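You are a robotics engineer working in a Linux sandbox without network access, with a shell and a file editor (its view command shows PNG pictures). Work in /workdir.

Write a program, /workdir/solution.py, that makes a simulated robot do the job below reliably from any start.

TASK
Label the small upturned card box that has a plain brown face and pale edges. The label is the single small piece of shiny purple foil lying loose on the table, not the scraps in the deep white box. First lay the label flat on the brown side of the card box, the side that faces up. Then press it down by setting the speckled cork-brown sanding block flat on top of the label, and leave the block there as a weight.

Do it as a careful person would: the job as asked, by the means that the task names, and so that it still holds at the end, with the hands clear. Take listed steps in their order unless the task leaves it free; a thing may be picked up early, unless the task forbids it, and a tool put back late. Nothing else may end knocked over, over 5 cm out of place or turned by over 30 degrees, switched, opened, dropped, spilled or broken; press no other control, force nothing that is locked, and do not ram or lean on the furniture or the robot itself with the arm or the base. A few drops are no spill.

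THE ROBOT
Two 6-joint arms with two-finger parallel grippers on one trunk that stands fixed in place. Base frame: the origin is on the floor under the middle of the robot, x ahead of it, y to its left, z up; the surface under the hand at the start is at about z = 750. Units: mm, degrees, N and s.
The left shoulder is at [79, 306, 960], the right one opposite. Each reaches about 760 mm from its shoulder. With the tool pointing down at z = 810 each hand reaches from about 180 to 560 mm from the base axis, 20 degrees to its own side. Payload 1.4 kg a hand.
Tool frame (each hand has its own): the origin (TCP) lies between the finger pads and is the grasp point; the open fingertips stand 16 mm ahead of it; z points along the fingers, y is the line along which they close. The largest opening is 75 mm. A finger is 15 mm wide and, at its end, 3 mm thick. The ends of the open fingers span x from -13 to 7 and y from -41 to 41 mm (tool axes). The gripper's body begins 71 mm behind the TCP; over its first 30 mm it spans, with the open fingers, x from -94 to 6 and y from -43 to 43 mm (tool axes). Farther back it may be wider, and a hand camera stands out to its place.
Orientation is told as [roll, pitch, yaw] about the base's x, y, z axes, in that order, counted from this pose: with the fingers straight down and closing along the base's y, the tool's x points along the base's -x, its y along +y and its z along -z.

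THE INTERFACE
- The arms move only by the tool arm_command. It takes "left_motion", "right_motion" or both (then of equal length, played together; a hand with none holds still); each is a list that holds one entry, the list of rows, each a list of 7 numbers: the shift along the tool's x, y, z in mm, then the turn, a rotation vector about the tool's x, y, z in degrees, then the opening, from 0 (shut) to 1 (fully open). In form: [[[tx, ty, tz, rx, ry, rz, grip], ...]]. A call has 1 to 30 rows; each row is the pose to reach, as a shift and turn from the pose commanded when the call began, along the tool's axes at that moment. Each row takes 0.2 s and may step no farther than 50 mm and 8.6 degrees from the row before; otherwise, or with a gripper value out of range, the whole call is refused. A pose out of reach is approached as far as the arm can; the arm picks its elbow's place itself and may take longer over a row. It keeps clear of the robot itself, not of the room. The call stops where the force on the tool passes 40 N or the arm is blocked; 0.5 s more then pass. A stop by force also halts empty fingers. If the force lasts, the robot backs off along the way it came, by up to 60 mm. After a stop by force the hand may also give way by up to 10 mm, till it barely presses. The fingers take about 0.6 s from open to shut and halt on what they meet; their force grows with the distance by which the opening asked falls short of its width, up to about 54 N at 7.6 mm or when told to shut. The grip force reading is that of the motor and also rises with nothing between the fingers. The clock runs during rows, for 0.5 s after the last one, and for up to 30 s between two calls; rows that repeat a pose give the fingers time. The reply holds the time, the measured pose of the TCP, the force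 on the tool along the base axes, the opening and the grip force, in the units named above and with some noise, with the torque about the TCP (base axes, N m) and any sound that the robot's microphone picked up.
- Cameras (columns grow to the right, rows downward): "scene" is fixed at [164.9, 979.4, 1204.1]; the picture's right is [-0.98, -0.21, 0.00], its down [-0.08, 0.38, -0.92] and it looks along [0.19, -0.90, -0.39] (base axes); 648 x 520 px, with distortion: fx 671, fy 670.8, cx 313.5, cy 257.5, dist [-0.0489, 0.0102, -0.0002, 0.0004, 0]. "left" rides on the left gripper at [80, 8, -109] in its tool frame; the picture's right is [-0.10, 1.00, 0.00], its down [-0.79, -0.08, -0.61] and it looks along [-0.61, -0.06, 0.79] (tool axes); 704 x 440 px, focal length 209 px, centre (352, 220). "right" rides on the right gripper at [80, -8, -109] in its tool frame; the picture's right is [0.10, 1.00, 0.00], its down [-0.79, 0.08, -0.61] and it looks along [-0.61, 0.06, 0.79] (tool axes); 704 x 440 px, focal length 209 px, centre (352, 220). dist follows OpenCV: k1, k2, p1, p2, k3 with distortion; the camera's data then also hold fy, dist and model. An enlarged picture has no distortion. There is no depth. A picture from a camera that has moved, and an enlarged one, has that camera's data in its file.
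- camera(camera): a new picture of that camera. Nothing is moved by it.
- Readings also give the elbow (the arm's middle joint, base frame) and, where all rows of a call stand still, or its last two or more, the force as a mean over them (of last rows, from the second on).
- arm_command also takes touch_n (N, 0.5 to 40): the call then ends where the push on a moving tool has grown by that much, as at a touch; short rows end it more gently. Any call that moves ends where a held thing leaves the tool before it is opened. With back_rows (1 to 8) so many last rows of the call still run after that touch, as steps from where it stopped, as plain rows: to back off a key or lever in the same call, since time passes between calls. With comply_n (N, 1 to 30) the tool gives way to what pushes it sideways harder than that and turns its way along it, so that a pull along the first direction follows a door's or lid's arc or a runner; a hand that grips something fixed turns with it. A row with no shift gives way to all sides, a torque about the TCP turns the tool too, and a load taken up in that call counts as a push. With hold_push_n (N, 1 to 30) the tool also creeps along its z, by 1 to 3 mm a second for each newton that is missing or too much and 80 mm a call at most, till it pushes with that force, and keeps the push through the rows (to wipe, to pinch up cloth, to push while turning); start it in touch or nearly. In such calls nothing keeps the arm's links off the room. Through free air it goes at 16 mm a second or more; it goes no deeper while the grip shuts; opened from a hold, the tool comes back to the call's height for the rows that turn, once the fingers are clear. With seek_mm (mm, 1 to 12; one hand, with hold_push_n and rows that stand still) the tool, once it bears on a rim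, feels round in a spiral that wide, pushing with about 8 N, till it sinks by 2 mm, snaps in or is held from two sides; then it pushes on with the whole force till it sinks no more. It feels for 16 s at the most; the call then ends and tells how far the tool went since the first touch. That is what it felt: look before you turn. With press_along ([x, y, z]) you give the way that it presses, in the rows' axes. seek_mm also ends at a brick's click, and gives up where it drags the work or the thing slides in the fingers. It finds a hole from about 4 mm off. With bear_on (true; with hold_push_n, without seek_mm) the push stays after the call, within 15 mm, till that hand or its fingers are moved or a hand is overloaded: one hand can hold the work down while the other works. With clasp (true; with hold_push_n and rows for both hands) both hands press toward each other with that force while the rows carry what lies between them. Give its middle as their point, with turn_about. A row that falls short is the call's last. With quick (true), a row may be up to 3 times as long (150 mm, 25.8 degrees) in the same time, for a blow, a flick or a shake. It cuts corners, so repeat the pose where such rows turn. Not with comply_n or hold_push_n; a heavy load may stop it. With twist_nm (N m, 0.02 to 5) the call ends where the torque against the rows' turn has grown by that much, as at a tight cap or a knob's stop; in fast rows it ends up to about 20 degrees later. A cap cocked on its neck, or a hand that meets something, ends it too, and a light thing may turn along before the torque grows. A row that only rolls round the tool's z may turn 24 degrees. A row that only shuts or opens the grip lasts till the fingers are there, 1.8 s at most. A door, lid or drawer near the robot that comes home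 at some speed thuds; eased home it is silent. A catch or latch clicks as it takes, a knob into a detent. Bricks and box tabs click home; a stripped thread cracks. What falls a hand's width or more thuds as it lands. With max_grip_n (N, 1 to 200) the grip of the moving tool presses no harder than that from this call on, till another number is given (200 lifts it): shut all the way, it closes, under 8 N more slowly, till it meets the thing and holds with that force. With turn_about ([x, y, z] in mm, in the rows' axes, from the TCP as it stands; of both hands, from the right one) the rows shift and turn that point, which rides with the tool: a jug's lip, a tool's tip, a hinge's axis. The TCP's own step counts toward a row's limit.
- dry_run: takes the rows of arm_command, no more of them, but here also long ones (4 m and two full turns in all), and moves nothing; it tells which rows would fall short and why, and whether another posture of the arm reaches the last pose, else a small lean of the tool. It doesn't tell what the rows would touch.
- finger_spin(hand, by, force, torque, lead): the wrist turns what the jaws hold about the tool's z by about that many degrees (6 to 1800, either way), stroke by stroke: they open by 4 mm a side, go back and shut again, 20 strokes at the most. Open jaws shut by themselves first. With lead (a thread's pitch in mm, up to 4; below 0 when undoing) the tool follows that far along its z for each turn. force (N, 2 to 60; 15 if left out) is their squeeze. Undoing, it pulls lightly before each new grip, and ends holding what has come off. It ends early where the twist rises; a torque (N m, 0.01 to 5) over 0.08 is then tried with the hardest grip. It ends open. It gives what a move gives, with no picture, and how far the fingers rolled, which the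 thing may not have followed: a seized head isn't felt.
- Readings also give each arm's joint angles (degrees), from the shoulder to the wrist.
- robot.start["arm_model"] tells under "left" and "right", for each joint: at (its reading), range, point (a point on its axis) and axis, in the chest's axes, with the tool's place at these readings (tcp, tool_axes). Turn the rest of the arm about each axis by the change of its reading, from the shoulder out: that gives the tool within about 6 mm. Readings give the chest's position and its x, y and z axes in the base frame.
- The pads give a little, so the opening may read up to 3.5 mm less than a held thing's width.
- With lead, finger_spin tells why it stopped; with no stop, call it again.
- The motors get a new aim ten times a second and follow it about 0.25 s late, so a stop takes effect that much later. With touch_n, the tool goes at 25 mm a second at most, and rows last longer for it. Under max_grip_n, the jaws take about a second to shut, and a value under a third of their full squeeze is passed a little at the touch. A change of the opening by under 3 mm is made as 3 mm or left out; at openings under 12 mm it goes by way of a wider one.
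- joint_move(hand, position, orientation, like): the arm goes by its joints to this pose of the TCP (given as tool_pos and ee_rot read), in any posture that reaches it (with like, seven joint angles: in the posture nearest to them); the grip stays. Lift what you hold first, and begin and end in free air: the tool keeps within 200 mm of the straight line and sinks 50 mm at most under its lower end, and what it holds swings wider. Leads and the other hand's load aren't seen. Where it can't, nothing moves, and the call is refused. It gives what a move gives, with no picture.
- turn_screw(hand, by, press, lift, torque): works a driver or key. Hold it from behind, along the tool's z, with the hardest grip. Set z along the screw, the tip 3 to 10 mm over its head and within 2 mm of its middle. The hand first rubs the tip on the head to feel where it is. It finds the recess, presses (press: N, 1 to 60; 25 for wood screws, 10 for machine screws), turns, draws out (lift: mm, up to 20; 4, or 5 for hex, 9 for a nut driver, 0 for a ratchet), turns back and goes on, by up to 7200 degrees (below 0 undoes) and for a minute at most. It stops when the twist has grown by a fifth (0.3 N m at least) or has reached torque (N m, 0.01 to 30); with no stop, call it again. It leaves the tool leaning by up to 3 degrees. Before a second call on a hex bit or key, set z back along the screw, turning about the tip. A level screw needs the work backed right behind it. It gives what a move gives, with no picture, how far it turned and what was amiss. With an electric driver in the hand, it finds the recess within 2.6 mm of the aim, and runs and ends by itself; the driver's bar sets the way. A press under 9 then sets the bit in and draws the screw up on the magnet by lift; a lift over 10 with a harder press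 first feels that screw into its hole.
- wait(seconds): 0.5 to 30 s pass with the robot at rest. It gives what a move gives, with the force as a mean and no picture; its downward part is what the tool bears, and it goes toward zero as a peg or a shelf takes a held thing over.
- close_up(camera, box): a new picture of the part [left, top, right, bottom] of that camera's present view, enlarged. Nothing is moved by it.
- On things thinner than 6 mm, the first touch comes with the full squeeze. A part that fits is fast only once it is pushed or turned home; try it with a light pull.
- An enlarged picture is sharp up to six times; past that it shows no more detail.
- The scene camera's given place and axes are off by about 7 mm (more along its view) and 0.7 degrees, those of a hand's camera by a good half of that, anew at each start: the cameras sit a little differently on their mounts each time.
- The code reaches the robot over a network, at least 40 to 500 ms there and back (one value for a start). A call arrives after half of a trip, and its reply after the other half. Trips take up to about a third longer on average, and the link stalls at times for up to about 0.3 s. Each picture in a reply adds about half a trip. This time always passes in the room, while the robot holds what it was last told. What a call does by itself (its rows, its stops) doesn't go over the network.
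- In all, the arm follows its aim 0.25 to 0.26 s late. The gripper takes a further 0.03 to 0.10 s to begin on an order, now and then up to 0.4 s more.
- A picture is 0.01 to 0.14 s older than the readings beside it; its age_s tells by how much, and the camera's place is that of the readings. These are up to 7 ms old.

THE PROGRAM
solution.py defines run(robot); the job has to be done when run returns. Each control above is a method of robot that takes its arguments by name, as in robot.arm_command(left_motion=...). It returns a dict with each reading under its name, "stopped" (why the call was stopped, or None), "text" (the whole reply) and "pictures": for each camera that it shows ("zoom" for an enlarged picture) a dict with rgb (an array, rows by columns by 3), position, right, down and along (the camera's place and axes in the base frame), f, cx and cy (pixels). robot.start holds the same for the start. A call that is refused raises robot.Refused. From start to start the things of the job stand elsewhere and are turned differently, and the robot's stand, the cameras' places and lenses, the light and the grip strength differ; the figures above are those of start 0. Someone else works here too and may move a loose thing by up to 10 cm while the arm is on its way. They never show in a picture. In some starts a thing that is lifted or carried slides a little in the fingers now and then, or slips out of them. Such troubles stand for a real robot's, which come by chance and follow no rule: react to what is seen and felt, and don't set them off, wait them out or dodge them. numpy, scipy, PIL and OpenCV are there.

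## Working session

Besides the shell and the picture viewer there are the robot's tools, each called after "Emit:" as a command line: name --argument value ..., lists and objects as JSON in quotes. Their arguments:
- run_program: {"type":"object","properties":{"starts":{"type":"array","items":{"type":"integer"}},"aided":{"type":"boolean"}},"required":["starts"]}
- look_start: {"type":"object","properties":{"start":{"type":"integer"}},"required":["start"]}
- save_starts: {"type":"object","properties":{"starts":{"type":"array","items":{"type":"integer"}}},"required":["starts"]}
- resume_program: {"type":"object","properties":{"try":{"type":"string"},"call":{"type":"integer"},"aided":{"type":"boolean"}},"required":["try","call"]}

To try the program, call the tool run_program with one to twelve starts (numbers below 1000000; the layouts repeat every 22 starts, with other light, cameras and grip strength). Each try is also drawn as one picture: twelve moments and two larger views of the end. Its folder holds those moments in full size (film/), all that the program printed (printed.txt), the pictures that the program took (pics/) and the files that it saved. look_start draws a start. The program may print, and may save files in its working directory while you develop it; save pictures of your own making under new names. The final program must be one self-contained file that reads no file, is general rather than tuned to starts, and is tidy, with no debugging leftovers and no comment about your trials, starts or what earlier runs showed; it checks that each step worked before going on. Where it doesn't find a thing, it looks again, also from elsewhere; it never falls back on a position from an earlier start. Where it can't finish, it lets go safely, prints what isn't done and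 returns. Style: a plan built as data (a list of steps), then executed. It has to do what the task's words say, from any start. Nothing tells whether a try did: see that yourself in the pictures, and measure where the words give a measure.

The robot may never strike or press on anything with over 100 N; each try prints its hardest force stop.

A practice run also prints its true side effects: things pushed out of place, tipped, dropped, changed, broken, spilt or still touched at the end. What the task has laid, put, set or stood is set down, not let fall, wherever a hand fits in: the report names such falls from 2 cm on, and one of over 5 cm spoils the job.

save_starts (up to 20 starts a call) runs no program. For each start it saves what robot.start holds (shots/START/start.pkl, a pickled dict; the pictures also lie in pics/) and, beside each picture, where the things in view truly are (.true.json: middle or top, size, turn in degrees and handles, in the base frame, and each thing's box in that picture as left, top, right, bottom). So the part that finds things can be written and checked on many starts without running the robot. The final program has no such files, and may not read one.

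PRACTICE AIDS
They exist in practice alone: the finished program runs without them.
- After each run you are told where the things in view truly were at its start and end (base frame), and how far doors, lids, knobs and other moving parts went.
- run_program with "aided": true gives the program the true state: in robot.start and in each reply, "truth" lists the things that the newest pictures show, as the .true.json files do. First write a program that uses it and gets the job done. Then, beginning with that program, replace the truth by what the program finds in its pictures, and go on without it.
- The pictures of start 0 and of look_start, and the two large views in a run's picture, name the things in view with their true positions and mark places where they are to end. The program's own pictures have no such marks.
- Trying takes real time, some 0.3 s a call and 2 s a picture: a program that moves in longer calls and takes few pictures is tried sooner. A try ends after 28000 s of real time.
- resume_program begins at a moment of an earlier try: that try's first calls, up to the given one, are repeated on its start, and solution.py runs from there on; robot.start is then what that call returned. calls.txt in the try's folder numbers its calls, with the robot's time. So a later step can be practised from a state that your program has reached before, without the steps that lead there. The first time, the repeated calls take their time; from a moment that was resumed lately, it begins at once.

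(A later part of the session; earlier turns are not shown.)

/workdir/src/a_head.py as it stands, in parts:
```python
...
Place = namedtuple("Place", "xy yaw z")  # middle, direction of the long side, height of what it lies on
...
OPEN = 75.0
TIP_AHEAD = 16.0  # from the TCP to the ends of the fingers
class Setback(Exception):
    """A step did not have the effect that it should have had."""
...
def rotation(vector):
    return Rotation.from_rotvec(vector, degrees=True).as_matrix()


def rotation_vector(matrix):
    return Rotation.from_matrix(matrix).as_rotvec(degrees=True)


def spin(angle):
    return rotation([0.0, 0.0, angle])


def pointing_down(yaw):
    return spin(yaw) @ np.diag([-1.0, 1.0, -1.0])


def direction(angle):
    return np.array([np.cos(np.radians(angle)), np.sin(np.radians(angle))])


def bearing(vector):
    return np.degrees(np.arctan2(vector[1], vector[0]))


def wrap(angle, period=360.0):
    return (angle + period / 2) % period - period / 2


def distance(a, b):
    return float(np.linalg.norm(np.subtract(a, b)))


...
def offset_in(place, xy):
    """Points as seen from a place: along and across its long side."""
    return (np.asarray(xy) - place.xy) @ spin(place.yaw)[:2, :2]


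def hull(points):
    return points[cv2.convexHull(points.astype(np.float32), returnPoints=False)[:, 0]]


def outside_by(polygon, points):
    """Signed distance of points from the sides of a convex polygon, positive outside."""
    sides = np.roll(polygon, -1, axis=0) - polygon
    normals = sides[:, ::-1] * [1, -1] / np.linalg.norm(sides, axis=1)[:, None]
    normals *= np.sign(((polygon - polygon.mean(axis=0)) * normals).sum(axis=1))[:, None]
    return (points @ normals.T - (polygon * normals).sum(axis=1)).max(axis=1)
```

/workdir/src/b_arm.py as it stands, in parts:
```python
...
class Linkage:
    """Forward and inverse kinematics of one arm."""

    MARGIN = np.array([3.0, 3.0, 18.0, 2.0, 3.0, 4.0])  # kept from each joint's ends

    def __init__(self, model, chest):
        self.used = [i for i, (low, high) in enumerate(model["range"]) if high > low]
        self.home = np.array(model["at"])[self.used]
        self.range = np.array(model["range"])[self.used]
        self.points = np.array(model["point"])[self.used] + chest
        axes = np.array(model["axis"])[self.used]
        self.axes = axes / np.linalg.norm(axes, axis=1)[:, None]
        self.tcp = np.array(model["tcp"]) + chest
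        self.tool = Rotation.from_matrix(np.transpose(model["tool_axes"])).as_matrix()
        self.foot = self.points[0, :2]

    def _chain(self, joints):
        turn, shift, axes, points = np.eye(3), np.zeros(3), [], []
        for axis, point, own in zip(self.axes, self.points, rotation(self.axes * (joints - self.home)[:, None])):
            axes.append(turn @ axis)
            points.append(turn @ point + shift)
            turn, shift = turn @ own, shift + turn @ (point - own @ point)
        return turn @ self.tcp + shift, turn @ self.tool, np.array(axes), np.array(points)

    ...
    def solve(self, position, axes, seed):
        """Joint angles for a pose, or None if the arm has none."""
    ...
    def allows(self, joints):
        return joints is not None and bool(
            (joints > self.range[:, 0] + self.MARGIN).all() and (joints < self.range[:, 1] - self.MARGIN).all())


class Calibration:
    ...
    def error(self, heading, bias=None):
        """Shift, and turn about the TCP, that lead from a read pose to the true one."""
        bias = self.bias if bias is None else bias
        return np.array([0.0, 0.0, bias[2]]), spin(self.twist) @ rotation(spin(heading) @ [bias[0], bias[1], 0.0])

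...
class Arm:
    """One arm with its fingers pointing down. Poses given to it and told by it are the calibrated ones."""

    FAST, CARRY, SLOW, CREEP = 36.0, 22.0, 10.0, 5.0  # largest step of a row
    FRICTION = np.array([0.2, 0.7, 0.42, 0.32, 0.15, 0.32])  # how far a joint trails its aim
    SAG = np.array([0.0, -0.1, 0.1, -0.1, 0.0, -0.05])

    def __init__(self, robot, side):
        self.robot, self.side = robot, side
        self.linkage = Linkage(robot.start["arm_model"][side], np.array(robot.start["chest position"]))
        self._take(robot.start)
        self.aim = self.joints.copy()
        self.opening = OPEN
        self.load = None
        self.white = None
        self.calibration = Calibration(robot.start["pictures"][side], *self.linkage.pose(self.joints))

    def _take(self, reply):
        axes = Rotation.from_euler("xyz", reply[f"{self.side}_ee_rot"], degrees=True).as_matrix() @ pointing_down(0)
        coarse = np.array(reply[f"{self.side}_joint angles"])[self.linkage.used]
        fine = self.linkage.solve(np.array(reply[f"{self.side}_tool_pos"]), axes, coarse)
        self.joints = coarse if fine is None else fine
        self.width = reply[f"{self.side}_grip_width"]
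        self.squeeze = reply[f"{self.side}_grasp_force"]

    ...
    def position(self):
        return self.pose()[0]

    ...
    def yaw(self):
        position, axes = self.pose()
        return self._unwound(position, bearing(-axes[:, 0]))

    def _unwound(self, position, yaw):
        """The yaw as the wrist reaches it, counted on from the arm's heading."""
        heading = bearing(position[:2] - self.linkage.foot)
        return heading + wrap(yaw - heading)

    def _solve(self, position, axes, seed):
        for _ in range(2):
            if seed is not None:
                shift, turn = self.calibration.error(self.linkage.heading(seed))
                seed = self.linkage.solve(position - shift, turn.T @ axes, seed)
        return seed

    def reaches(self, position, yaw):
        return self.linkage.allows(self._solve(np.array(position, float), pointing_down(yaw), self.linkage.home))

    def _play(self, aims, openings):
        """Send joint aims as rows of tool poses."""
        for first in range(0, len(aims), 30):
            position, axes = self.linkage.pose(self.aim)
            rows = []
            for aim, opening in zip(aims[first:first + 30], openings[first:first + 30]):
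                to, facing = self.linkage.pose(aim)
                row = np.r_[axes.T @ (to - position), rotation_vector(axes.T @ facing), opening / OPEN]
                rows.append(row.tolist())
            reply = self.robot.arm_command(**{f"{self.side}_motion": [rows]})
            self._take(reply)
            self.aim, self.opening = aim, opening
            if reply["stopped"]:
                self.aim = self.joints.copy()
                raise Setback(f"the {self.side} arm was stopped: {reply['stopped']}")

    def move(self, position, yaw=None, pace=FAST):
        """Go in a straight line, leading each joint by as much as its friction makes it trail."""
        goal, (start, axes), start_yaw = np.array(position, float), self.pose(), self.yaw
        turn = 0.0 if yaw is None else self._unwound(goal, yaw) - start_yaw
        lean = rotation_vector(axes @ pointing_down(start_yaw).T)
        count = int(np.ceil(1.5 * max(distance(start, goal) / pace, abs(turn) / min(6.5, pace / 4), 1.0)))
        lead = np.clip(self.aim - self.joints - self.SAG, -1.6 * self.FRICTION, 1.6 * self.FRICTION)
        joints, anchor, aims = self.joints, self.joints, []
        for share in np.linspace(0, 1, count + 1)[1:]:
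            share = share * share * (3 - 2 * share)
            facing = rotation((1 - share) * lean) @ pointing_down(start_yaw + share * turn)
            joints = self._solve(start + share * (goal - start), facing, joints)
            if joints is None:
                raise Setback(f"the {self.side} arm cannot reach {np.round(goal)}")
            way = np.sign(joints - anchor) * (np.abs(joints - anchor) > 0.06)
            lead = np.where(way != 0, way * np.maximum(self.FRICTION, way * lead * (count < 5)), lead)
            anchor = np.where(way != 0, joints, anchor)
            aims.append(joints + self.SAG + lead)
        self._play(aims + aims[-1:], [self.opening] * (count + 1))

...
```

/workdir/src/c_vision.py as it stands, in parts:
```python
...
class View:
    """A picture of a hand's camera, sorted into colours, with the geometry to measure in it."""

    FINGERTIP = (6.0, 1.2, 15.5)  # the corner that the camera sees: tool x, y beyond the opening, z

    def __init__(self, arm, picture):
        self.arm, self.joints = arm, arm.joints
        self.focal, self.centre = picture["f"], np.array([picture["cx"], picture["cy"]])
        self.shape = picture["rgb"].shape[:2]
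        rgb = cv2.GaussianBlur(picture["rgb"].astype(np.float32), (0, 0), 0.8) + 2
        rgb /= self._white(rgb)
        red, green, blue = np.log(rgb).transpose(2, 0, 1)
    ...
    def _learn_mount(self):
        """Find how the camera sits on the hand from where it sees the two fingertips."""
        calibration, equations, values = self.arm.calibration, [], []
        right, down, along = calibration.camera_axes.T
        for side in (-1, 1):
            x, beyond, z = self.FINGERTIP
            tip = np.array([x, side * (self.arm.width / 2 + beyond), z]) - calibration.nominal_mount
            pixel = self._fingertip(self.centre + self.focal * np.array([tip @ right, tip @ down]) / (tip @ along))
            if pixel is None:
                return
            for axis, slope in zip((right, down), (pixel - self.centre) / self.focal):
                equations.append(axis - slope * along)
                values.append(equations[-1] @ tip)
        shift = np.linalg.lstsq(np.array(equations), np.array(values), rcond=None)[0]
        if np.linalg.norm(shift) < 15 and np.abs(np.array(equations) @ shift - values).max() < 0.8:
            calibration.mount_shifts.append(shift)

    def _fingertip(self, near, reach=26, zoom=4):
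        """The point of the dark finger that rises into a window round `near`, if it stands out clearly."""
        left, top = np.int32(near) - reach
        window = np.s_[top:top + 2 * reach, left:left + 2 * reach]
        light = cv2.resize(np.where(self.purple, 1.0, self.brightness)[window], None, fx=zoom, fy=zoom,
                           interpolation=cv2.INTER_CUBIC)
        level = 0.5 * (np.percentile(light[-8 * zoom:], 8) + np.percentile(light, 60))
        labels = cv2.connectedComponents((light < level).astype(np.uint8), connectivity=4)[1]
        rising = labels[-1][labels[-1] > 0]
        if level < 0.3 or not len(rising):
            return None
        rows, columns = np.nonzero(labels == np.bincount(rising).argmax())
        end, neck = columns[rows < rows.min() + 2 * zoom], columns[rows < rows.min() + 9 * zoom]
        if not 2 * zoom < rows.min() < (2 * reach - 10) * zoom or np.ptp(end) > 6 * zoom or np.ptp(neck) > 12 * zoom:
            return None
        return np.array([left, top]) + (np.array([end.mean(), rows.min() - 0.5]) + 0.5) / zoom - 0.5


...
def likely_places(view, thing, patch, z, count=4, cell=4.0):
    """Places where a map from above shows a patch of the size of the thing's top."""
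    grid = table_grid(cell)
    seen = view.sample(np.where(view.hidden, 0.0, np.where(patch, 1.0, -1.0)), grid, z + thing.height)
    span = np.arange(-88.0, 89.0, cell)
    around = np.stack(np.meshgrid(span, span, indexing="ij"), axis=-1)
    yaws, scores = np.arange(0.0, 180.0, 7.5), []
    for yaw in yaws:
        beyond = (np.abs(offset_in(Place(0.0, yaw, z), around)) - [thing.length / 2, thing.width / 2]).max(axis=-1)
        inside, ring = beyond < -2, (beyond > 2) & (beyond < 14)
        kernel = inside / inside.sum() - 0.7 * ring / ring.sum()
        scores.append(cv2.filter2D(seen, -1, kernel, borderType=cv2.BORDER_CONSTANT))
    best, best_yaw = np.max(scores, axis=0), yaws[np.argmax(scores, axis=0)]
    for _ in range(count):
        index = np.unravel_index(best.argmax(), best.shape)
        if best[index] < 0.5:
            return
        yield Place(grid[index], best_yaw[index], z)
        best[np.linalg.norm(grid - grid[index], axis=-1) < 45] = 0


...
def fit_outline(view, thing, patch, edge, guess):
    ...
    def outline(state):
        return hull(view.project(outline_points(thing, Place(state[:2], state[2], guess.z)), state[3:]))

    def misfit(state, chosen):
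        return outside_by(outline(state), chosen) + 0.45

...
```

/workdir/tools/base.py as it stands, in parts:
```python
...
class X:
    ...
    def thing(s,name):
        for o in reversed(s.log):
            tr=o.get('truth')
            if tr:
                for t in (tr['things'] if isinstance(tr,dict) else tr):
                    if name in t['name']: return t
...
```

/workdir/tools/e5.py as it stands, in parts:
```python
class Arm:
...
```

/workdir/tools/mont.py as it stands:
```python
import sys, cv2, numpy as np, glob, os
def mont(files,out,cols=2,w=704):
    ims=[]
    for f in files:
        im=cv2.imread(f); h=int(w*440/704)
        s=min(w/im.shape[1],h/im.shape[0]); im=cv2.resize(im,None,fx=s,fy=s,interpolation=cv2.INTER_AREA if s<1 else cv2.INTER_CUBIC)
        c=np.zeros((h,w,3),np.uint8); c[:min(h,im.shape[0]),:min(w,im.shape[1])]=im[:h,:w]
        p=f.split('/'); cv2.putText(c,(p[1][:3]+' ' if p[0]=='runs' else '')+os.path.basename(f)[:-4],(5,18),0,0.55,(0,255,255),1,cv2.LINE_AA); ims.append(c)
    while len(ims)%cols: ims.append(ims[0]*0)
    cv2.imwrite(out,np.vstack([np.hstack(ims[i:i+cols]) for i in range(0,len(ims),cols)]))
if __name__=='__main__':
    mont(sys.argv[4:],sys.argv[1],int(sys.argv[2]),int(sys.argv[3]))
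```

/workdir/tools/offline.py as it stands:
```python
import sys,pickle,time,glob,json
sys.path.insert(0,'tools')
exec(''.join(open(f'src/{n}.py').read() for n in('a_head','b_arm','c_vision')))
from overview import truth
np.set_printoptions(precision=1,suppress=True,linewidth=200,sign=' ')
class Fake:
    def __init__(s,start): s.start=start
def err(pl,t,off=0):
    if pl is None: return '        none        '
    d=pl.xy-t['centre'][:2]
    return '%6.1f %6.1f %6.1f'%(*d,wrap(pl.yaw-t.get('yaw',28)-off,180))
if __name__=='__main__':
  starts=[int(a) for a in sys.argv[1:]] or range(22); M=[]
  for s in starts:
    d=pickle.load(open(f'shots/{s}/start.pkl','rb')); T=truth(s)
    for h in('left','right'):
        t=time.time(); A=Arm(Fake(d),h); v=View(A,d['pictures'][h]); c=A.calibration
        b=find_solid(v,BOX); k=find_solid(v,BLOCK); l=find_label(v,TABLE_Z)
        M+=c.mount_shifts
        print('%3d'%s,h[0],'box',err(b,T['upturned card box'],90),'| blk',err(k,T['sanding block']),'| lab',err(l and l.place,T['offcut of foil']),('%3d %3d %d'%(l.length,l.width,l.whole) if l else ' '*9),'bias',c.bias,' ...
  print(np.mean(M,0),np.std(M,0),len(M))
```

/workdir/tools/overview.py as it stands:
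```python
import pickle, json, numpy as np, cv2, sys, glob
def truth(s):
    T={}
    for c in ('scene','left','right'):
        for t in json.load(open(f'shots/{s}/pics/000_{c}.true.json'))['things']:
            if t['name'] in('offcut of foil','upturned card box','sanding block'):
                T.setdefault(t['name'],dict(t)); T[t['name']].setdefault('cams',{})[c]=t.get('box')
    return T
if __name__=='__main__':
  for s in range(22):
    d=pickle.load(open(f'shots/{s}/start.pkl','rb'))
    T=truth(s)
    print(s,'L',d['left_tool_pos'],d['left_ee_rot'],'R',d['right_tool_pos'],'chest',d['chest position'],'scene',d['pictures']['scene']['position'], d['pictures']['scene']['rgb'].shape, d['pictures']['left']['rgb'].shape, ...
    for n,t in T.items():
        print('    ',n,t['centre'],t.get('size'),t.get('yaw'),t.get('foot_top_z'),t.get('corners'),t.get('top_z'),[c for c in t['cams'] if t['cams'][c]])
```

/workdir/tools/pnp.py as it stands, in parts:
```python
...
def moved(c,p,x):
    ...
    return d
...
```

View /workdir/view/a.png

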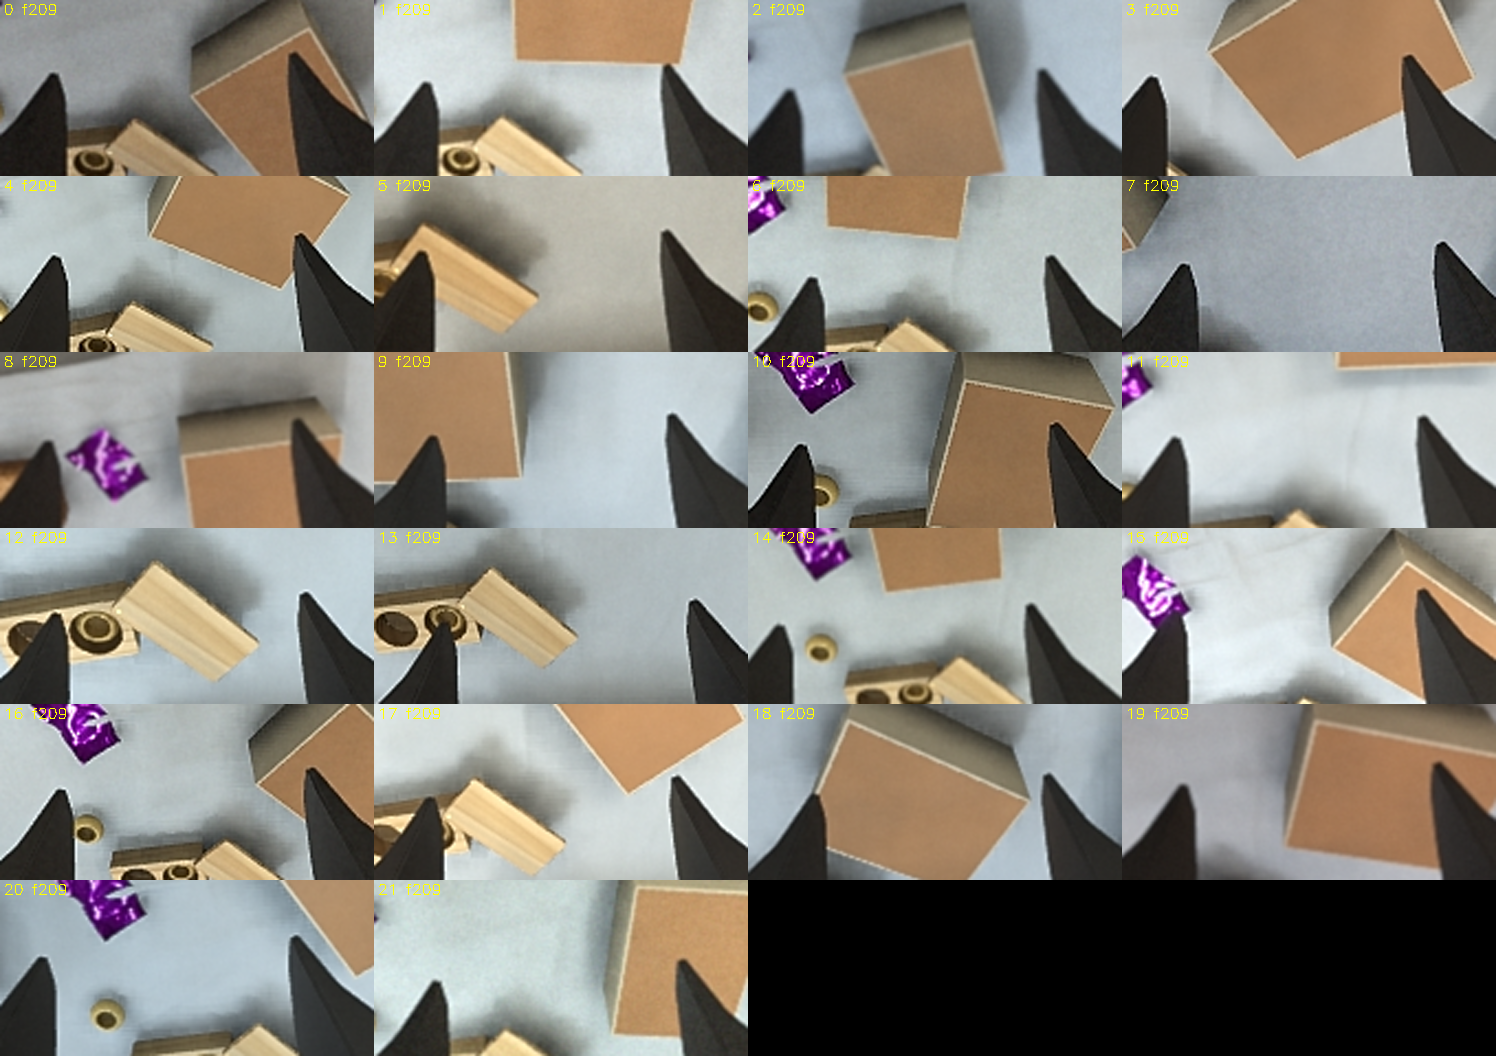

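View /workdir/view/b.png

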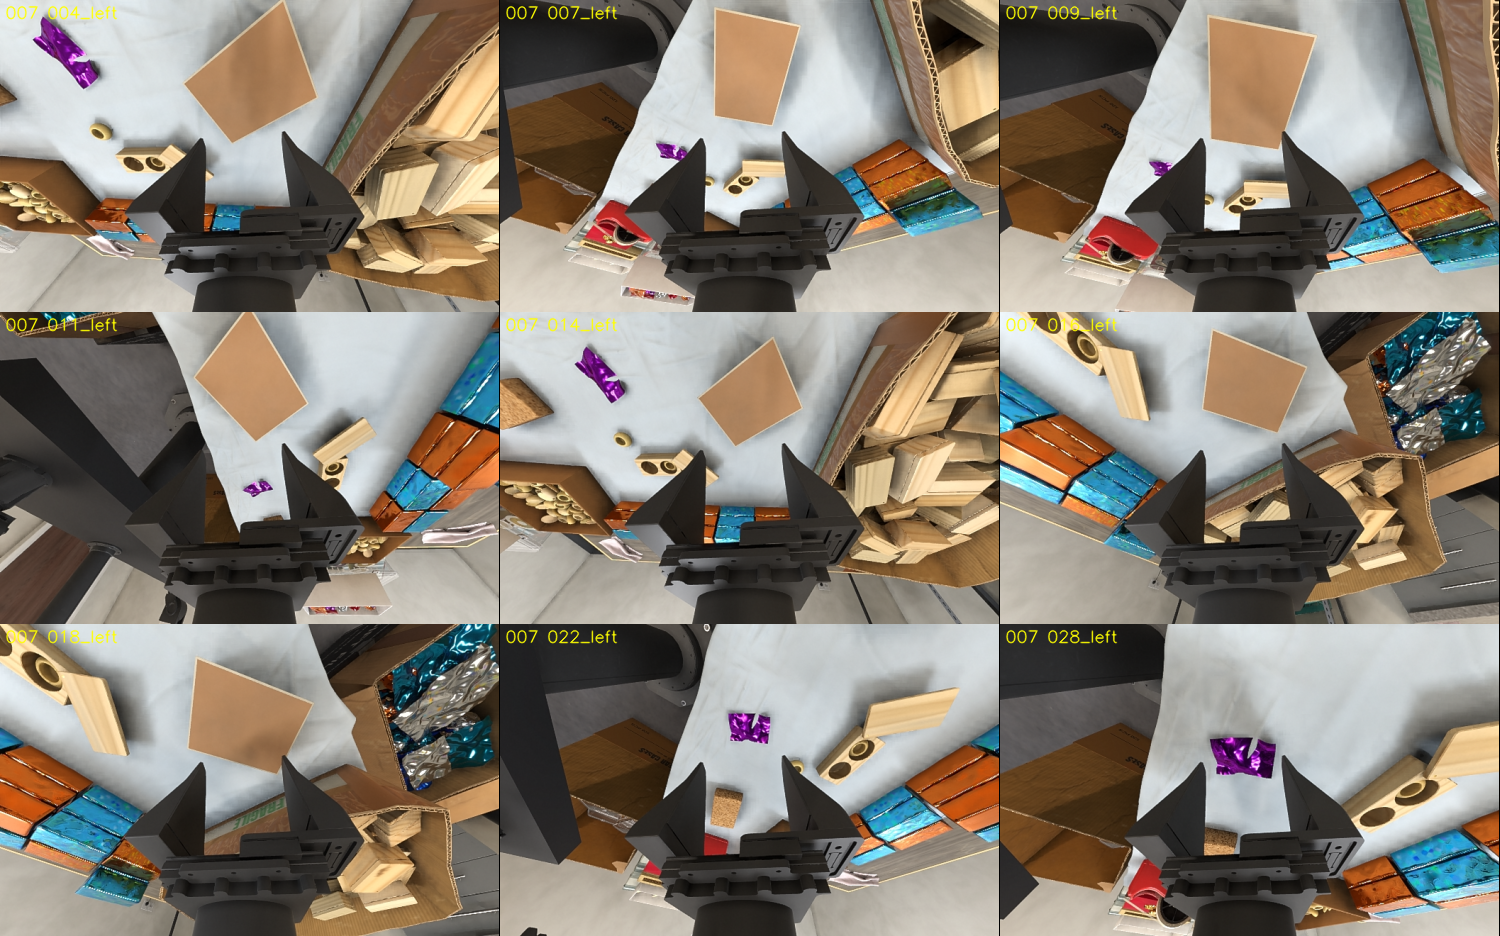

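```bash
cd /workdir && cat > tools/tips.py <<'E'
import sys,pickle
sys.path.insert(0,'tools')
from offline import *
for s in range(22):
    d=pickle.load(open(f'shots/{s}/start.pkl','rb'))
    for h in('left','right'):
        A=Arm(Fake(d),h); v=View(A,d['pictures'][h]); c=A.calibration
        right,down,along=c.camera_axes.T; out=[];eq=[];va=[]
        for side in(-1,1):
            x,b,z=v.FINGERTIP
            tip=np.array([x,side*(A.width/2+b),z])-c.nominal_mount
            near=v.centre+v.focal*np.array([tip@right,tip@down])/(tip@along)
            px=v._fingertip(near); out.append(None if px is None else px-near)
            if px is not None:
                for axis,slope in zip((right,down),(px-v.centre)/v.focal):
                    eq.append(axis-slope*along); va.append(eq[-1]@tip)
        if len(eq)==4:
            sh=np.linalg.lstsq(np.array(eq),np.array(va),rcond=None)[0]; print(s,h,out,sh,np.array(eq)@sh-va,c.nominal_mount)
        else: print(s,h,out)
E
python3 tools/tips.py
```

```text
0 left [None, array([-6.4, -5.1])]
0 right [array([ 1.3,  4.7]), array([ 0.4,  4.6])] [ 3.  -0.9  1. ] [ 0.  -0.1 -0.   0.1] [  78.9   -7.9 -110. ]
1 left [None, array([-6.2,  0.6])]
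1 right [None, None]
2 left [None, array([-3.3,  1.6])]
2 right [None, None]
3 left [None, array([-8.9, -7.1])]
3 right [array([-7.2, -2.7]), None]
4 left [None, array([-2.9, -2.8])]
4 right [array([ 4.6, -3.8]), None]
5 left [None, array([-3.6, -5.2])]
5 right [None, array([ 0.9, -2.7])]
6 left [array([ 1.2,  5.3]), array([-1.5,  4.9])] [ 4.7  0.5 -0.8] [ 0.   0.3 -0.  -0.3] [  80.8    7.2 -108.9]
6 right [None, array([-1.9, -6.1])]
7 left [None, None]
7 right [array([ 4.5, -0.5]), None]
8 left [None, array([-4.6,  0.5])]
8 right [array([-4.4,  0.9]), array([-0. ,  1.3])] [-2.   1.6  5.1] [ 0. -0. -0.  0.] [  79.    -7.6 -110.2]
9 left [None, array([-5. , -2.3])]
9 right [array([ 2. ,  2.4]), None]
10 left [None, array([ 2.2,  0. ])]
10 right [array([-1.9, -7.1]), None]
11 left [array([-1. , -0.9]), array([-0.3, -1. ])] [-1.   0.3  0.5] [ 0.  0. -0. -0.] [  79.5    8.8 -108.9]
11 right [array([ 2.8, -0.7]), None]
12 left [None, array([ 0.6,  0.6])]
12 right [array([ 2.8,  1.6]), None]
13 left [None, None]
13 right [array([-3.4, -0.4]), array([-1.8, -1. ])] [-1.2  1.9  1.3] [-0.   0.2  0.  -0.2] [  80.7   -7.6 -110. ]
14 left [None, array([-9.5,  2.7])]
14 right [array([-1.6,  0.7]), None]
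15 left [None, array([-0.1, -2.9])]
15 right [None, array([ 8.4, -7.1])]
16 left [None, array([ 4. ,  0.2])]
16 right [array([-1.6,  4.8]), None]
17 left [None, array([ 1.1,  3.3])]
17 right [None, None]
18 left [array([ 2.3,  2.2]), array([-3.5,  2.9])] [ 5.4  0.9 -5.7] [-0. -0.  0.  0.] [  78.8    6.7 -109.2]
18 right [array([ 1.9,  2.2]), None]
19 left [array([ 2.8, -4.2]), None]
19 right [array([ 3.9,  0.7]), None]
20 left [None, array([-2.1, -7.4])]
20 right [array([-0.4,  6.6]), None]
21 left [array([ 0.1,  7.2]), array([ 0.,  7.])] [ 3.9  0.3  2.9] [ 0.   0.2 -0.  -0.2] [  79.2    6.6 -109. ]
21 right [array([-0.8, -0.2]), array([-8.5, -3.2])] [  5.    3.  -10.4] [-0.1  0.9  0.1 -0.9] [  79.4   -8.  -110. ]
```

```bash
cd /workdir && sed -i 's/np.ptp(end) > 6 \* zoom or np.ptp(neck) > 12 \* zoom/np.ptp(end) > 8 * zoom or np.ptp(neck) > 17 * zoom/' src/c_vision.py && python3 tools/tips.py | cut -c1-130; ls runs/007_start{5,16}/pics/*right.png
cat > tools/reach.py <<'E'
import sys,pickle
sys.path.insert(0,'tools')
from offline import *
d=pickle.load(open('shots/0/start.pkl','rb')); A=Arm(Fake(d),'left'); print(A.linkage.foot,A.linkage.range.tolist())
for z in (760,780,800,830,860,880,900,930,960,1000):
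    ok=[r for r in range(100,700,5) if A.reaches([A.linkage.foot[0]+r*.8,A.linkage.foot[1]-r*.6,z],-37)]
    print(z,min(ok),max(ok))
E
python3 tools/reach.py
```

```text
0 left [array([-3.9, -5.4]), array([-6.4, -5.1])] [-1.6  3.4 -5. ] [-0.  -0.1  0.   0.1] [  79.4    6.6 -109. ]
0 right [array([ 1.3,  4.7]), array([ 0.4,  4.6])] [ 3.  -0.9  1. ] [ 0.  -0.1 -0.   0.1] [  78.9   -7.9 -110. ]
1 left [array([-3.5, -0.7]), array([-6.2,  0.6])] [ 1.4  3.5 -3. ] [-0.  -0.4  0.   0.4] [  78.7    7.1 -109.1]
1 right [array([-4.4, -3.2]), array([ 5.3, -2.4])] [-7.2  0.3  8.9] [-0.  0.  0. -0.] [  79.1   -7.3 -110.3]
2 left [array([-6. ,  1.6]), array([-3.3,  1.6])] [-1.2  3.   3.7] [-0.  -0.1  0.   0.1] [  79.2    8.6 -108.7]
2 right [array([-11.3,   4.7]), array([-3.7,  4.8])] [-1.7  5.   9.7] [-0.   0.1  0.  -0.1] [  80.1   -6.8 -110.3]
3 left [array([-14.6,  -6.8]), array([-8.9, -7.1])] [-8.3  7.   3.7] [-0.  -0.1  0.   0.1] [  81.6    7.2 -109. ]
3 right [array([-7.2, -2.7]), array([-1.1, -2.2])] [-4.8  3.2  5.4] [-0.  0.  0. -0.] [  80.4   -8.3 -109.9]
4 left [array([-2.1, -2.4]), array([-2.9, -2.8])] [-1.1  1.6 -1.9] [ 0.   0.2 -0.  -0.2] [  78.8    7.5 -109. ]
4 right [array([ 4.6, -3.8]), array([ 7.5, -3.6])] [-4.3 -3.7  1.8] [-0.   0.1  0.  -0.1] [  79.3   -7.4 -110.1]
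5 left [array([-3.2, -4.6]), array([-3.6, -5.2])] [-2.7  2.1 -2.2] [ 0.   0.1 -0.  -0.1] [  79.5    9.  -109.1]
5 right [array([-8.9, -1.9]), array([ 0.9, -2.7])] [-6.8  3.1  9. ] [-0.   0.6  0.  -0.6] [  80.6   -7.3 -109.7]
6 left [array([ 1.2,  5.3]), array([-1.5,  4.9])] [ 4.7  0.5 -0.8] [ 0.   0.3 -0.  -0.3] [  80.8    7.2 -108.9]
6 right [array([-11.6,  -8.2]), array([-1.9, -6.1])] [-9.   5.2  7.2] [ 0.  -0.3 -0.   0.3] [  80.    -8.6 -110. ]
7 left [array([ 3.7, -0.5]), array([ 9.5, -0.8])] [-3.4 -4.7  5.6] [-0.  -0.1  0.   0.1] [  80.1    9.4 -108.9]
7 right [array([ 4.5, -0.5]), None]
8 left [None, array([-4.6,  0.5])]
8 right [array([-4.4,  0.9]), array([-0. ,  1.3])] [-2.   1.6  5.1] [ 0. -0. -0.  0.] [  79.    -7.6 -110.2]
9 left [array([-1.7, -1.8]), array([-5. , -2.3])] [ 0.7  2.4 -4.4] [ 0.   0.3 -0.  -0.3] [  79.9    6.6 -108.8]
9 right [array([ 2. ,  2.4]), array([ 0.9,  2.7])] [ 2.  -1.2  0. ] [ 0.  -0.2 -0.   0.2] [  79.7   -8.2 -109.9]
10 left [array([-2.6,  0.3]), array([ 2.2,  0. ])] [-3.1 -0.1  5.2] [-0.  -0.1  0.   0.1] [  81.4    8.1 -109.2]
10 right [array([-1.9, -7.1]), array([ 4.9, -6.3])] [-7.9 -0.2  4.7] [ 0. -0. -0.  0.] [  80.7   -8.6 -110.2]
11 left [array([-1. , -0.9]), array([-0.3, -1. ])] [-1.   0.3  0.5] [ 0.  0. -0. -0.] [  79.5    8.8 -108.9]
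11 right [array([ 2.8, -0.7]), array([ 2.3, -0.6])] [-0.3 -1.7 -0.7] [ 0. -0. -0.  0.] [  80.4   -7.  -110.2]
12 left [None, array([ 0.6,  0.6])]
12 right [array([ 2.8,  1.6]), array([-1.4,  1.8])] [ 3.7 -0.8 -4.1] [ 0.  -0.2 -0.   0.2] [  79.6   -7.1 -110.1]
13 left [None, array([ 9.6,  2. ])]
13 right [array([-3.4, -0.4]), array([-1.8, -1. ])] [-1.2  1.9  1.3] [-0.   0.2  0.  -0.2] [  80.7   -7.6 -110. ]
14 left [array([-12.8,   3. ]), array([-9.5,  2.7])] [-1.6  7.4  5.1] [ 0.  0. -0. -0.] [  81.3    7.9 -109.2]
14 right [array([-1.6,  0.7]), array([ 4.4,  1.7])] [-3.4 -0.6  7. ] [ 0.  -0.2 -0.   0.2] [  80.5   -8.2 -109.9]
15 left [array([ 1.5, -1.2]), array([-0.1, -2.9])] [-0.1 -0.5 -2.5] [ 0.1  0.6 -0.1 -0.6] [  80.2    9.1 -108.9]
15 right [array([-2.1, -9. ]), array([ 8.4, -7.1])] [-10.7  -1.    7.9] [ 0.  -0.2 -0.   0.2] [  80.5   -7.4 -110.2]
16 left [array([ 2.5,  0.3]), array([ 4. ,  0.2])] [-0.5 -2.2  1.6] [ 0.  0. -0. -0.] [  78.6    8.3 -108.7]
16 right [array([-1.6,  4.8]), array([ 0.9,  5.7])] [ 1.2  0.1  5. ] [ 0.  -0.3 -0.   0.3] [  79.7   -7.  -110.1]
17 left [None, array([ 1.1,  3.3])]
17 right [array([-5.6, -5.6]), array([ 2.8, -5. ])] [-7.7  1.5  6.6] [-0.   0.1  0.  -0.1] [  80.1   -7.  -109.9]
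18 left [array([ 2.3,  2.2]), array([-3.5,  2.9])] [ 5.4  0.9 -5.7] [-0. -0.  0.  0.] [  78.8    6.7 -109.2]
18 right [array([ 1.9,  2.2]), None]
19 left [array([ 2.8, -4.2]), array([ 7.7, -4.7])] [-5.  -4.   3.3] [-0. -0.  0.  0.] [  80.4    9.2 -109.1]
19 right [array([ 3.9,  0.7]), array([ 0.9,  0.7])] [ 2.2 -1.9 -3.1] [ 0.  -0.1 -0.   0.1] [  80.6   -7.4 -110. ]
20 left [array([-6.6, -6.8]), array([-2.1, -7.4])] [-7.   2.2  2.1] [-0. -0.  0.  0.] [  81.5    8.6 -109.1]
20 right [array([-0.4,  6.6]), None]
21 left [array([ 0.1,  7.2]), array([ 0.,  7.])] [ 3.9  0.3  2.9] [ 0.   0.2 -0.  -0.2] [  79.2    6.6 -109. ]
21 right [array([-0.8, -0.2]), array([-8.5, -3.2])] [  5.    3.  -10.4] [-0.1  0.9  0.1 -0.9] [  79.4   -8.  -110. ]
runs/007_start16/pics/000_right.png
runs/007_start16/pics/002_right.png
runs/007_start16/pics/004_right.png
runs/007_start5/pics/000_right.png
runs/007_start5/pics/002_right.png
runs/007_start5/pics/004_right.png
[  60.  300.] [[-148.0, 173.0], [-88.0, 118.0], [2.0, 175.0], [-88.0, 88.0], [2.0, 178.0], [-118.0, 118.0]]
760 135 485
780 130 485
800 120 485
830 100 475
860 100 465
880 100 460
900 100 445
930 100 425
960 100 395
1000 110 335
```

```bash
cd /workdir && cat > tools/reach.py <<'E'
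import sys,pickle
sys.path.insert(0,'tools')
from offline import *
for s in range(22):
    d=pickle.load(open(f'shots/{s}/start.pkl','rb')); L=Arm(Fake(d),'left'); R=Arm(Fake(d),'right'); T=truth(s)
    f,b,k=[T[n] for n in('offcut of foil','upturned card box','sanding block')]
    D=lambda A,t:distance(A.linkage.foot,t['centre'][:2]); B=lambda A,t:bearing(t['centre'][:2]-A.linkage.foot)
    print(s,'lab',f['centre'][:2],'L%3d R%3d'%(D(L,f),D(R,f)),'box',b['centre'][:2],'%4d'%wrap(b['yaw']+90,180),'L%3d R%3d'%(D(L,b),D(R,b)),'blk',k['centre'][:2],'%4d'%wrap(k['yaw'],180),'L%3d R%3d'%(D(L,k),D(R,k)),'rel L%4d R%4d'%(wrap(k['yaw']-B(L,k),180),wrap(k['yaw']-B(R,k),180)))
print(L.linkage.points,L.linkage.tcp)
E
python3 tools/reach.py; python3 tools/mont.py view/b.png 2 700 runs/007_start{5,16}/pics/00[24]_right.png
```

```text
0 lab [325.0, 205.0] L281 R570 box [425.0, 447.0]   30 L393 R831 blk [284.0, 40.0]  -77 L343 R407 rel L -27 R  46
1 lab [325.0, -45.0] L435 R367 box [336.0, 166.0]   84 L306 R541 blk [395.0, -168.0]  -65 L575 R360 rel L -10 R -86
2 lab [375.0, 155.0] L346 R553 box [433.0, 331.0]   11 L374 R733 blk [450.0, -41.0]   45 L517 R468 rel L  86 R  11
3 lab [425.0, 105.0] L413 R545 box [443.0, 364.0]  -56 L388 R766 blk [474.0, -93.0]  -74 L570 R463 rel L -30 R  79
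4 lab [325.0, 5.0] L396 R404 box [363.0, 238.0]   52 L309 R617 blk [276.0, -87.0]  -80 L443 R303 rel L -19 R  55
5 lab [275.0, 5.0] L364 R373 box [261.0, 242.0]  -21 L209 R578 blk [366.0, -82.0]    2 L489 R375 rel L  53 R -33
6 lab [375.0, 55.0] L398 R474 box [331.0, 193.0]  -10 L291 R562 blk [356.0, -131.0]  -11 L522 R340 rel L  44 R -40
7 lab [325.0, 205.0] L281 R570 box [301.0, 296.0]   15 L241 R642 blk [433.0, 61.0]  -20 L442 R519 rel L  12 R -64
8 lab [425.0, 205.0] L376 R622 box [437.0, 332.0]   87 L378 R735 blk [432.0, 104.0]   85 L420 R549 rel L -67 R  37
9 lab [325.0, 205.0] L281 R570 box [356.0, 365.0]  -90 L303 R727 blk [440.0, 97.0]   10 L430 R549 rel L  38 R -36
10 lab [325.0, 205.0] L281 R570 box [387.0, 345.0]  -17 L330 R723 blk [343.0, 82.0]   80 L357 R475 rel L -62 R  26
11 lab [375.0, 55.0] L399 R474 box [323.0, 273.0]   87 L264 R630 blk [416.0, -98.0]  -73 L533 R409 rel L -24 R  77
12 lab [275.0, 55.0] L325 R414 box [264.0, 207.0]   63 L224 R546 blk [400.0, -86.0]   89 L514 R401 rel L -42 R  56
13 lab [275.0, 55.0] L325 R415 box [259.0, 253.0]    7 L204 R587 blk [325.0, -83.0]   34 L465 R342 rel L  89 R  -5
14 lab [375.0, 155.0] L346 R553 box [335.0, 264.0]    3 L277 R627 blk [349.0, -8.0]  -86 L422 R410 rel L -39 R  48
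15 lab [375.0, 155.0] L346 R553 box [423.0, 387.0]   47 L373 R776 blk [447.0, -29.0]   63 L508 R472 rel L -76 R  28
16 lab [375.0, 55.0] L399 R474 box [416.0, 275.0]   45 L356 R676 blk [457.0, -143.0]   -6 L594 R426 rel L  42 R -27
17 lab [275.0, 55.0] L326 R415 box [328.0, 301.0]   32 L268 R658 blk [276.0, -132.0]   79 L483 R273 rel L -37 R  41
18 lab [325.0, 205.0] L281 R570 box [379.0, 444.0]   55 L350 R809 blk [382.0, 64.0]   40 L399 R485 rel L  76 R  -8
19 lab [375.0, 155.0] L346 R553 box [401.0, 424.0]   71 L362 R800 blk [327.0, -25.0]  -21 L420 R383 rel L  29 R -66
20 lab [325.0, 305.0] L265 R660 box [306.0, 496.0]   35 L314 R833 blk [352.0, 165.0]  -14 L321 R548 rel L  10 R -71
21 lab [375.0, 155.0] L346 R553 box [429.0, 419.0]   -9 L387 R808 blk [446.0, 11.0]  -15 L482 R495 rel L  21 R -53
[[   60.1   300.    919.2]
 [   80.    302.1   960.1]
 [  127.3   307.3  1219.8]
 [  377.9   334.4  1228. ]
 [  417.9   338.8  1154.3]
 [  378.9   334.8  1118.7]] [ 336.1  335.6  987.3]
```

View /workdir/view/b.png

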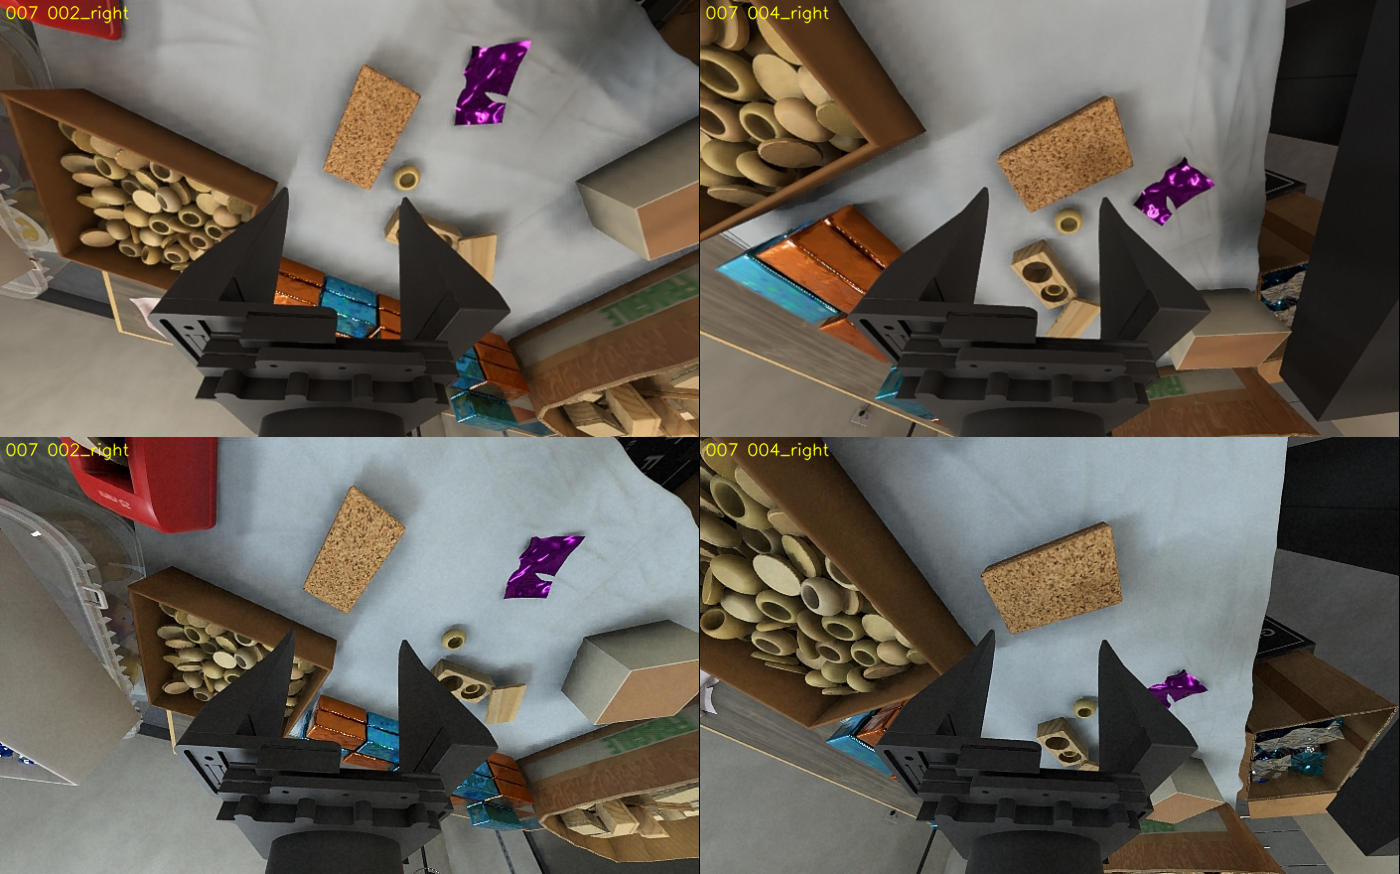

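```bash
cd /workdir && python3 - <<'E'
import re
def sub(f,a,b,n=1):
    s=open(f).read(); assert s.count(a)>=1,(f,a); open(f,'w').write(s.replace(a,b) if n==0 else s.replace(a,b,n))
h='src/a_head.py'
sub(h,'''def pointing_down(yaw):
    return spin(yaw) @ np.diag([-1.0, 1.0, -1.0])
''','''def pointing_down(yaw, pitch=0.0):
    """Tool axes. The camera looks along `yaw`; a pitch swings the fingers that way, about their closing line."""
    return spin(yaw) @ rotation([0.0, -pitch, 0.0]) @ np.diag([-1.0, 1.0, -1.0])
''')
sub(h,'''def hull(points):''','''def moved(place, offset, turn=0.0):
    """The place that lies at this offset from another, in the other's own axes."""
    return Place(place.xy + spin(place.yaw)[:2, :2] @ offset, place.yaw + turn, place.z)


def hull(points):''')
open(h,'a').write('''
def gap(one, other):
    """Room between two convex polygons; negative where they overlap."""
    def beyond_sides(polygon, points):
        return beyond(polygon, points).min(axis=0).max()
    return max(beyond_sides(one, other), beyond_sides(other, one))


''')
sub(h,'''def outside_by(polygon, points):
    """Signed distance of points from the sides of a convex polygon, positive outside."""''','''def beyond(polygon, points):
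    """Signed distance of each point from each side of a convex polygon, positive outside."""''')
sub(h,'''    return (points @ normals.T - (polygon * normals).sum(axis=1)).max(axis=1)

''','''    return points @ normals.T - (polygon * normals).sum(axis=1)

''')
sub(h,'''    def beyond_sides(polygon, points):
        return beyond(polygon, points).min(axis=0).max()
    return max(beyond_sides(one, other), beyond_sides(other, one))
''','''    return max(beyond(one, other).min(axis=0).max(), beyond(other, one).min(axis=0).max())
''')
a='src/b_arm.py'
sub(a,'"""Forward and inverse kinematics of one arm."""','"""Forward and inverse kinematics of one arm, up to the point between its fingertips."""')
sub(a,'''        self.tcp = np.array(model["tcp"]) + chest
        self.tool = Rotation.from_matrix(np.transpose(model["tool_axes"])).as_matrix()
''','''        self.tool = Rotation.from_matrix(np.transpose(model["tool_axes"])).as_matrix()
        self.tip = np.array(model["tcp"]) + chest + TIP_AHEAD * self.tool[:, 2]
''')
sub(a,'turn @ self.tcp + shift','turn @ self.tip + shift')
sub(a,'Shift, and turn about the TCP, that','Shift, and turn about the fingertips, that')
sub(a,'"""One arm with its fingers pointing down. Poses given to it and told by it are the calibrated ones."""','"""One arm with its fingers pointing down. Its poses are the calibrated ones of the point between the tips."""')
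sub(a,'''        self.opening = OPEN
        self.load = None
''','''        self.opening, self.pitch = OPEN, 0.0
        self.load = None
''')
sub(a,'''        fine = self.linkage.solve(np.array(reply[f"{self.side}_tool_pos"]), axes, coarse)''','''        fine = self.linkage.solve(reply[f"{self.side}_tool_pos"] + TIP_AHEAD * axes[:, 2], axes, coarse)''')
sub(a,'bearing(-axes[:, 0]))','bearing(axes[:, 1]) - 90)')
sub(a,'''    def _unwound(self, position, yaw):
        """The yaw as the wrist reaches it, counted on from the arm's heading."""
        heading = bearing(position[:2] - self.linkage.foot)
        return heading + wrap(yaw - heading)
''','''    def heading(self, position):
        return bearing(position[:2] - self.linkage.foot)

    def _unwound(self, position, yaw):
        """The yaw as the wrist reaches it, counted on from the arm's heading."""
        return self.heading(position) + wrap(yaw - self.heading(position))
''')
sub(a,'''    def reaches(self, position, yaw):
        return self.linkage.allows(self._solve(np.array(position, float), pointing_down(yaw), self.linkage.home))
''','''    def reaches(self, position, yaw, pitch=None):
        axes = pointing_down(yaw, self.pitch if pitch is None else pitch)
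        return self.linkage.allows(self._solve(np.array(position, float), axes, self.linkage.home))

    def within_reach(self, position, yaw):
        """The position, drawn in toward the arm's foot as far as it has to be."""
        inward = np.r_[-direction(self.heading(np.array(position))), 0.0]
        for back in np.arange(0.0, 300.0, 10.0):
            if self.reaches(position + back * inward, yaw):
                return position + back * inward
        raise Setback(f"the {self.side} arm cannot get near {np.round(position)}")
''')
sub(a,'''                row = np.r_[axes.T @ (to - position), rotation_vector(axes.T @ facing), opening / OPEN]
                rows.append(row.tolist())
''','''                shift = to - position - TIP_AHEAD * (facing - axes)[:, 2]
                rows.append(np.r_[axes.T @ shift, rotation_vector(axes.T @ facing), opening / OPEN].tolist())
''')
sub(a,'''        lean = rotation_vector(axes @ pointing_down(start_yaw).T)
        count = int(np.ceil(1.5 * max(distance(start, goal) / pace, abs(turn) / min(6.5, pace / 4), 1.0)))
''','''        lean = rotation_vector(axes @ pointing_down(start_yaw, self.pitch).T)
        swing = abs(turn) + np.linalg.norm(lean)
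        count = int(np.ceil(1.5 * max(distance(start, goal) / pace, swing / min(6.5, pace / 4), 1.0)))
''')
sub(a,'pointing_down(start_yaw + share * turn)','pointing_down(start_yaw + share * turn, self.pitch)')
v='src/c_vision.py'
sub(v,'FINGERTIP = (6.0, 1.2, 15.5)','FINGERTIP = (6.0, 1.2, -0.5)')
sub(v,'outside_by(outline(state), chosen) + 0.45','beyond(outline(state), chosen).max(axis=1) + 0.45')
sub(v,'''        beyond = (np.abs(offset_in(Place(0.0, yaw, z), around)) - [thing.length / 2, thing.width / 2]).max(axis=-1)
        inside, ring = beyond < -2, (beyond > 2) & (beyond < 14)''','''        out = (np.abs(offset_in(Place(0.0, yaw, z), around)) - [thing.length / 2, thing.width / 2]).max(axis=-1)
        inside, ring = out < -2, (out > 2) & (out < 14)''')
sub(v,'''            x, beyond, z = self.FINGERTIP
            tip = np.array([x, side * (self.arm.width / 2 + beyond), z])''','''            x, outward, z = self.FINGERTIP
            tip = np.array([x, side * (self.arm.width / 2 + outward), z])''')
E
tail -22 src/a_head.py; python3 tools/offline.py 0 3 5 6 | cut -c1-150
```

```text
    """The place that lies at this offset from another, in the other's own axes."""
    return Place(place.xy + spin(place.yaw)[:2, :2] @ offset, place.yaw + turn, place.z)


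def hull(points):
    return points[cv2.convexHull(points.astype(np.float32), returnPoints=False)[:, 0]]


def beyond(polygon, points):
    """Signed distance of each point from each side of a convex polygon, positive outside."""
    sides = np.roll(polygon, -1, axis=0) - polygon
    normals = sides[:, ::-1] * [1, -1] / np.linalg.norm(sides, axis=1)[:, None]
    normals *= np.sign(((polygon - polygon.mean(axis=0)) * normals).sum(axis=1))[:, None]
    return points @ normals.T - (polygon * normals).sum(axis=1)



def gap(one, other):
    """Room between two convex polygons; negative where they overlap."""
    return max(beyond(one, other).min(axis=0).max(), beyond(other, one).min(axis=0).max())


  0 l box    2.3    2.6    0.6 | blk    4.4   -4.8    0.6 | lab    2.9   -1.7    1.5  67  50 1 bias [-2.8 -1.8  4.3] m [-1.6  3.4 -5. ] 0.5s
  0 r box  -16.8   22.0    3.0 | blk    0.9   12.7    2.7 | lab   -6.1   15.8    0.4  68  50 1 bias [ 2.7  4.5  4. ] m [ 3.  -0.9  1. ] 0.5s
  3 l box    5.4   -3.8   -7.6 | blk         none         | lab  -29.4    5.2   -9.4  69  48 1 bias [-1.8  1.   3.6] m [-8.3  7.   3.7] 0.5s
  3 r box    1.5    5.8    1.0 | blk         none         | lab    7.2  -14.0   -4.8  58  19 0 bias [-2.1 -1.9  1.9] m [-4.8  3.2  5.4] 0.6s
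  5 l box         none         | blk   -1.9  -15.7    2.0 | lab   -6.3  -10.2    1.8  72  52 1 bias [-0.3 -3.1  0.6] m [-2.7  2.1 -2.2] 0.5s
  5 r box         none         | blk    9.8   25.8   -0.0 | lab    7.1   29.9   -1.3  71  52 1 bias [-0.5  0.2  1.3] m [-6.8  3.1  9. ] 0.6s
  6 l box    2.8   -1.1   -1.1 | blk    1.5  -18.9   -1.2 | lab    1.3   -8.7   -0.9  67  50 1 bias [-2.9 -0.6  4.3] m [ 4.7  0.5 -0.8] 0.7s
  6 r box   10.0   -1.3   -2.0 | blk    2.8   -4.2   -2.4 | lab    4.7   -3.6   -5.5  65  47 0 bias [-2.2 -1.3  4. ] m [-9.   5.2  7.2] 0.6s
[-3.2  3.   2.3] [ 4.7  2.3  4.6] 8
```

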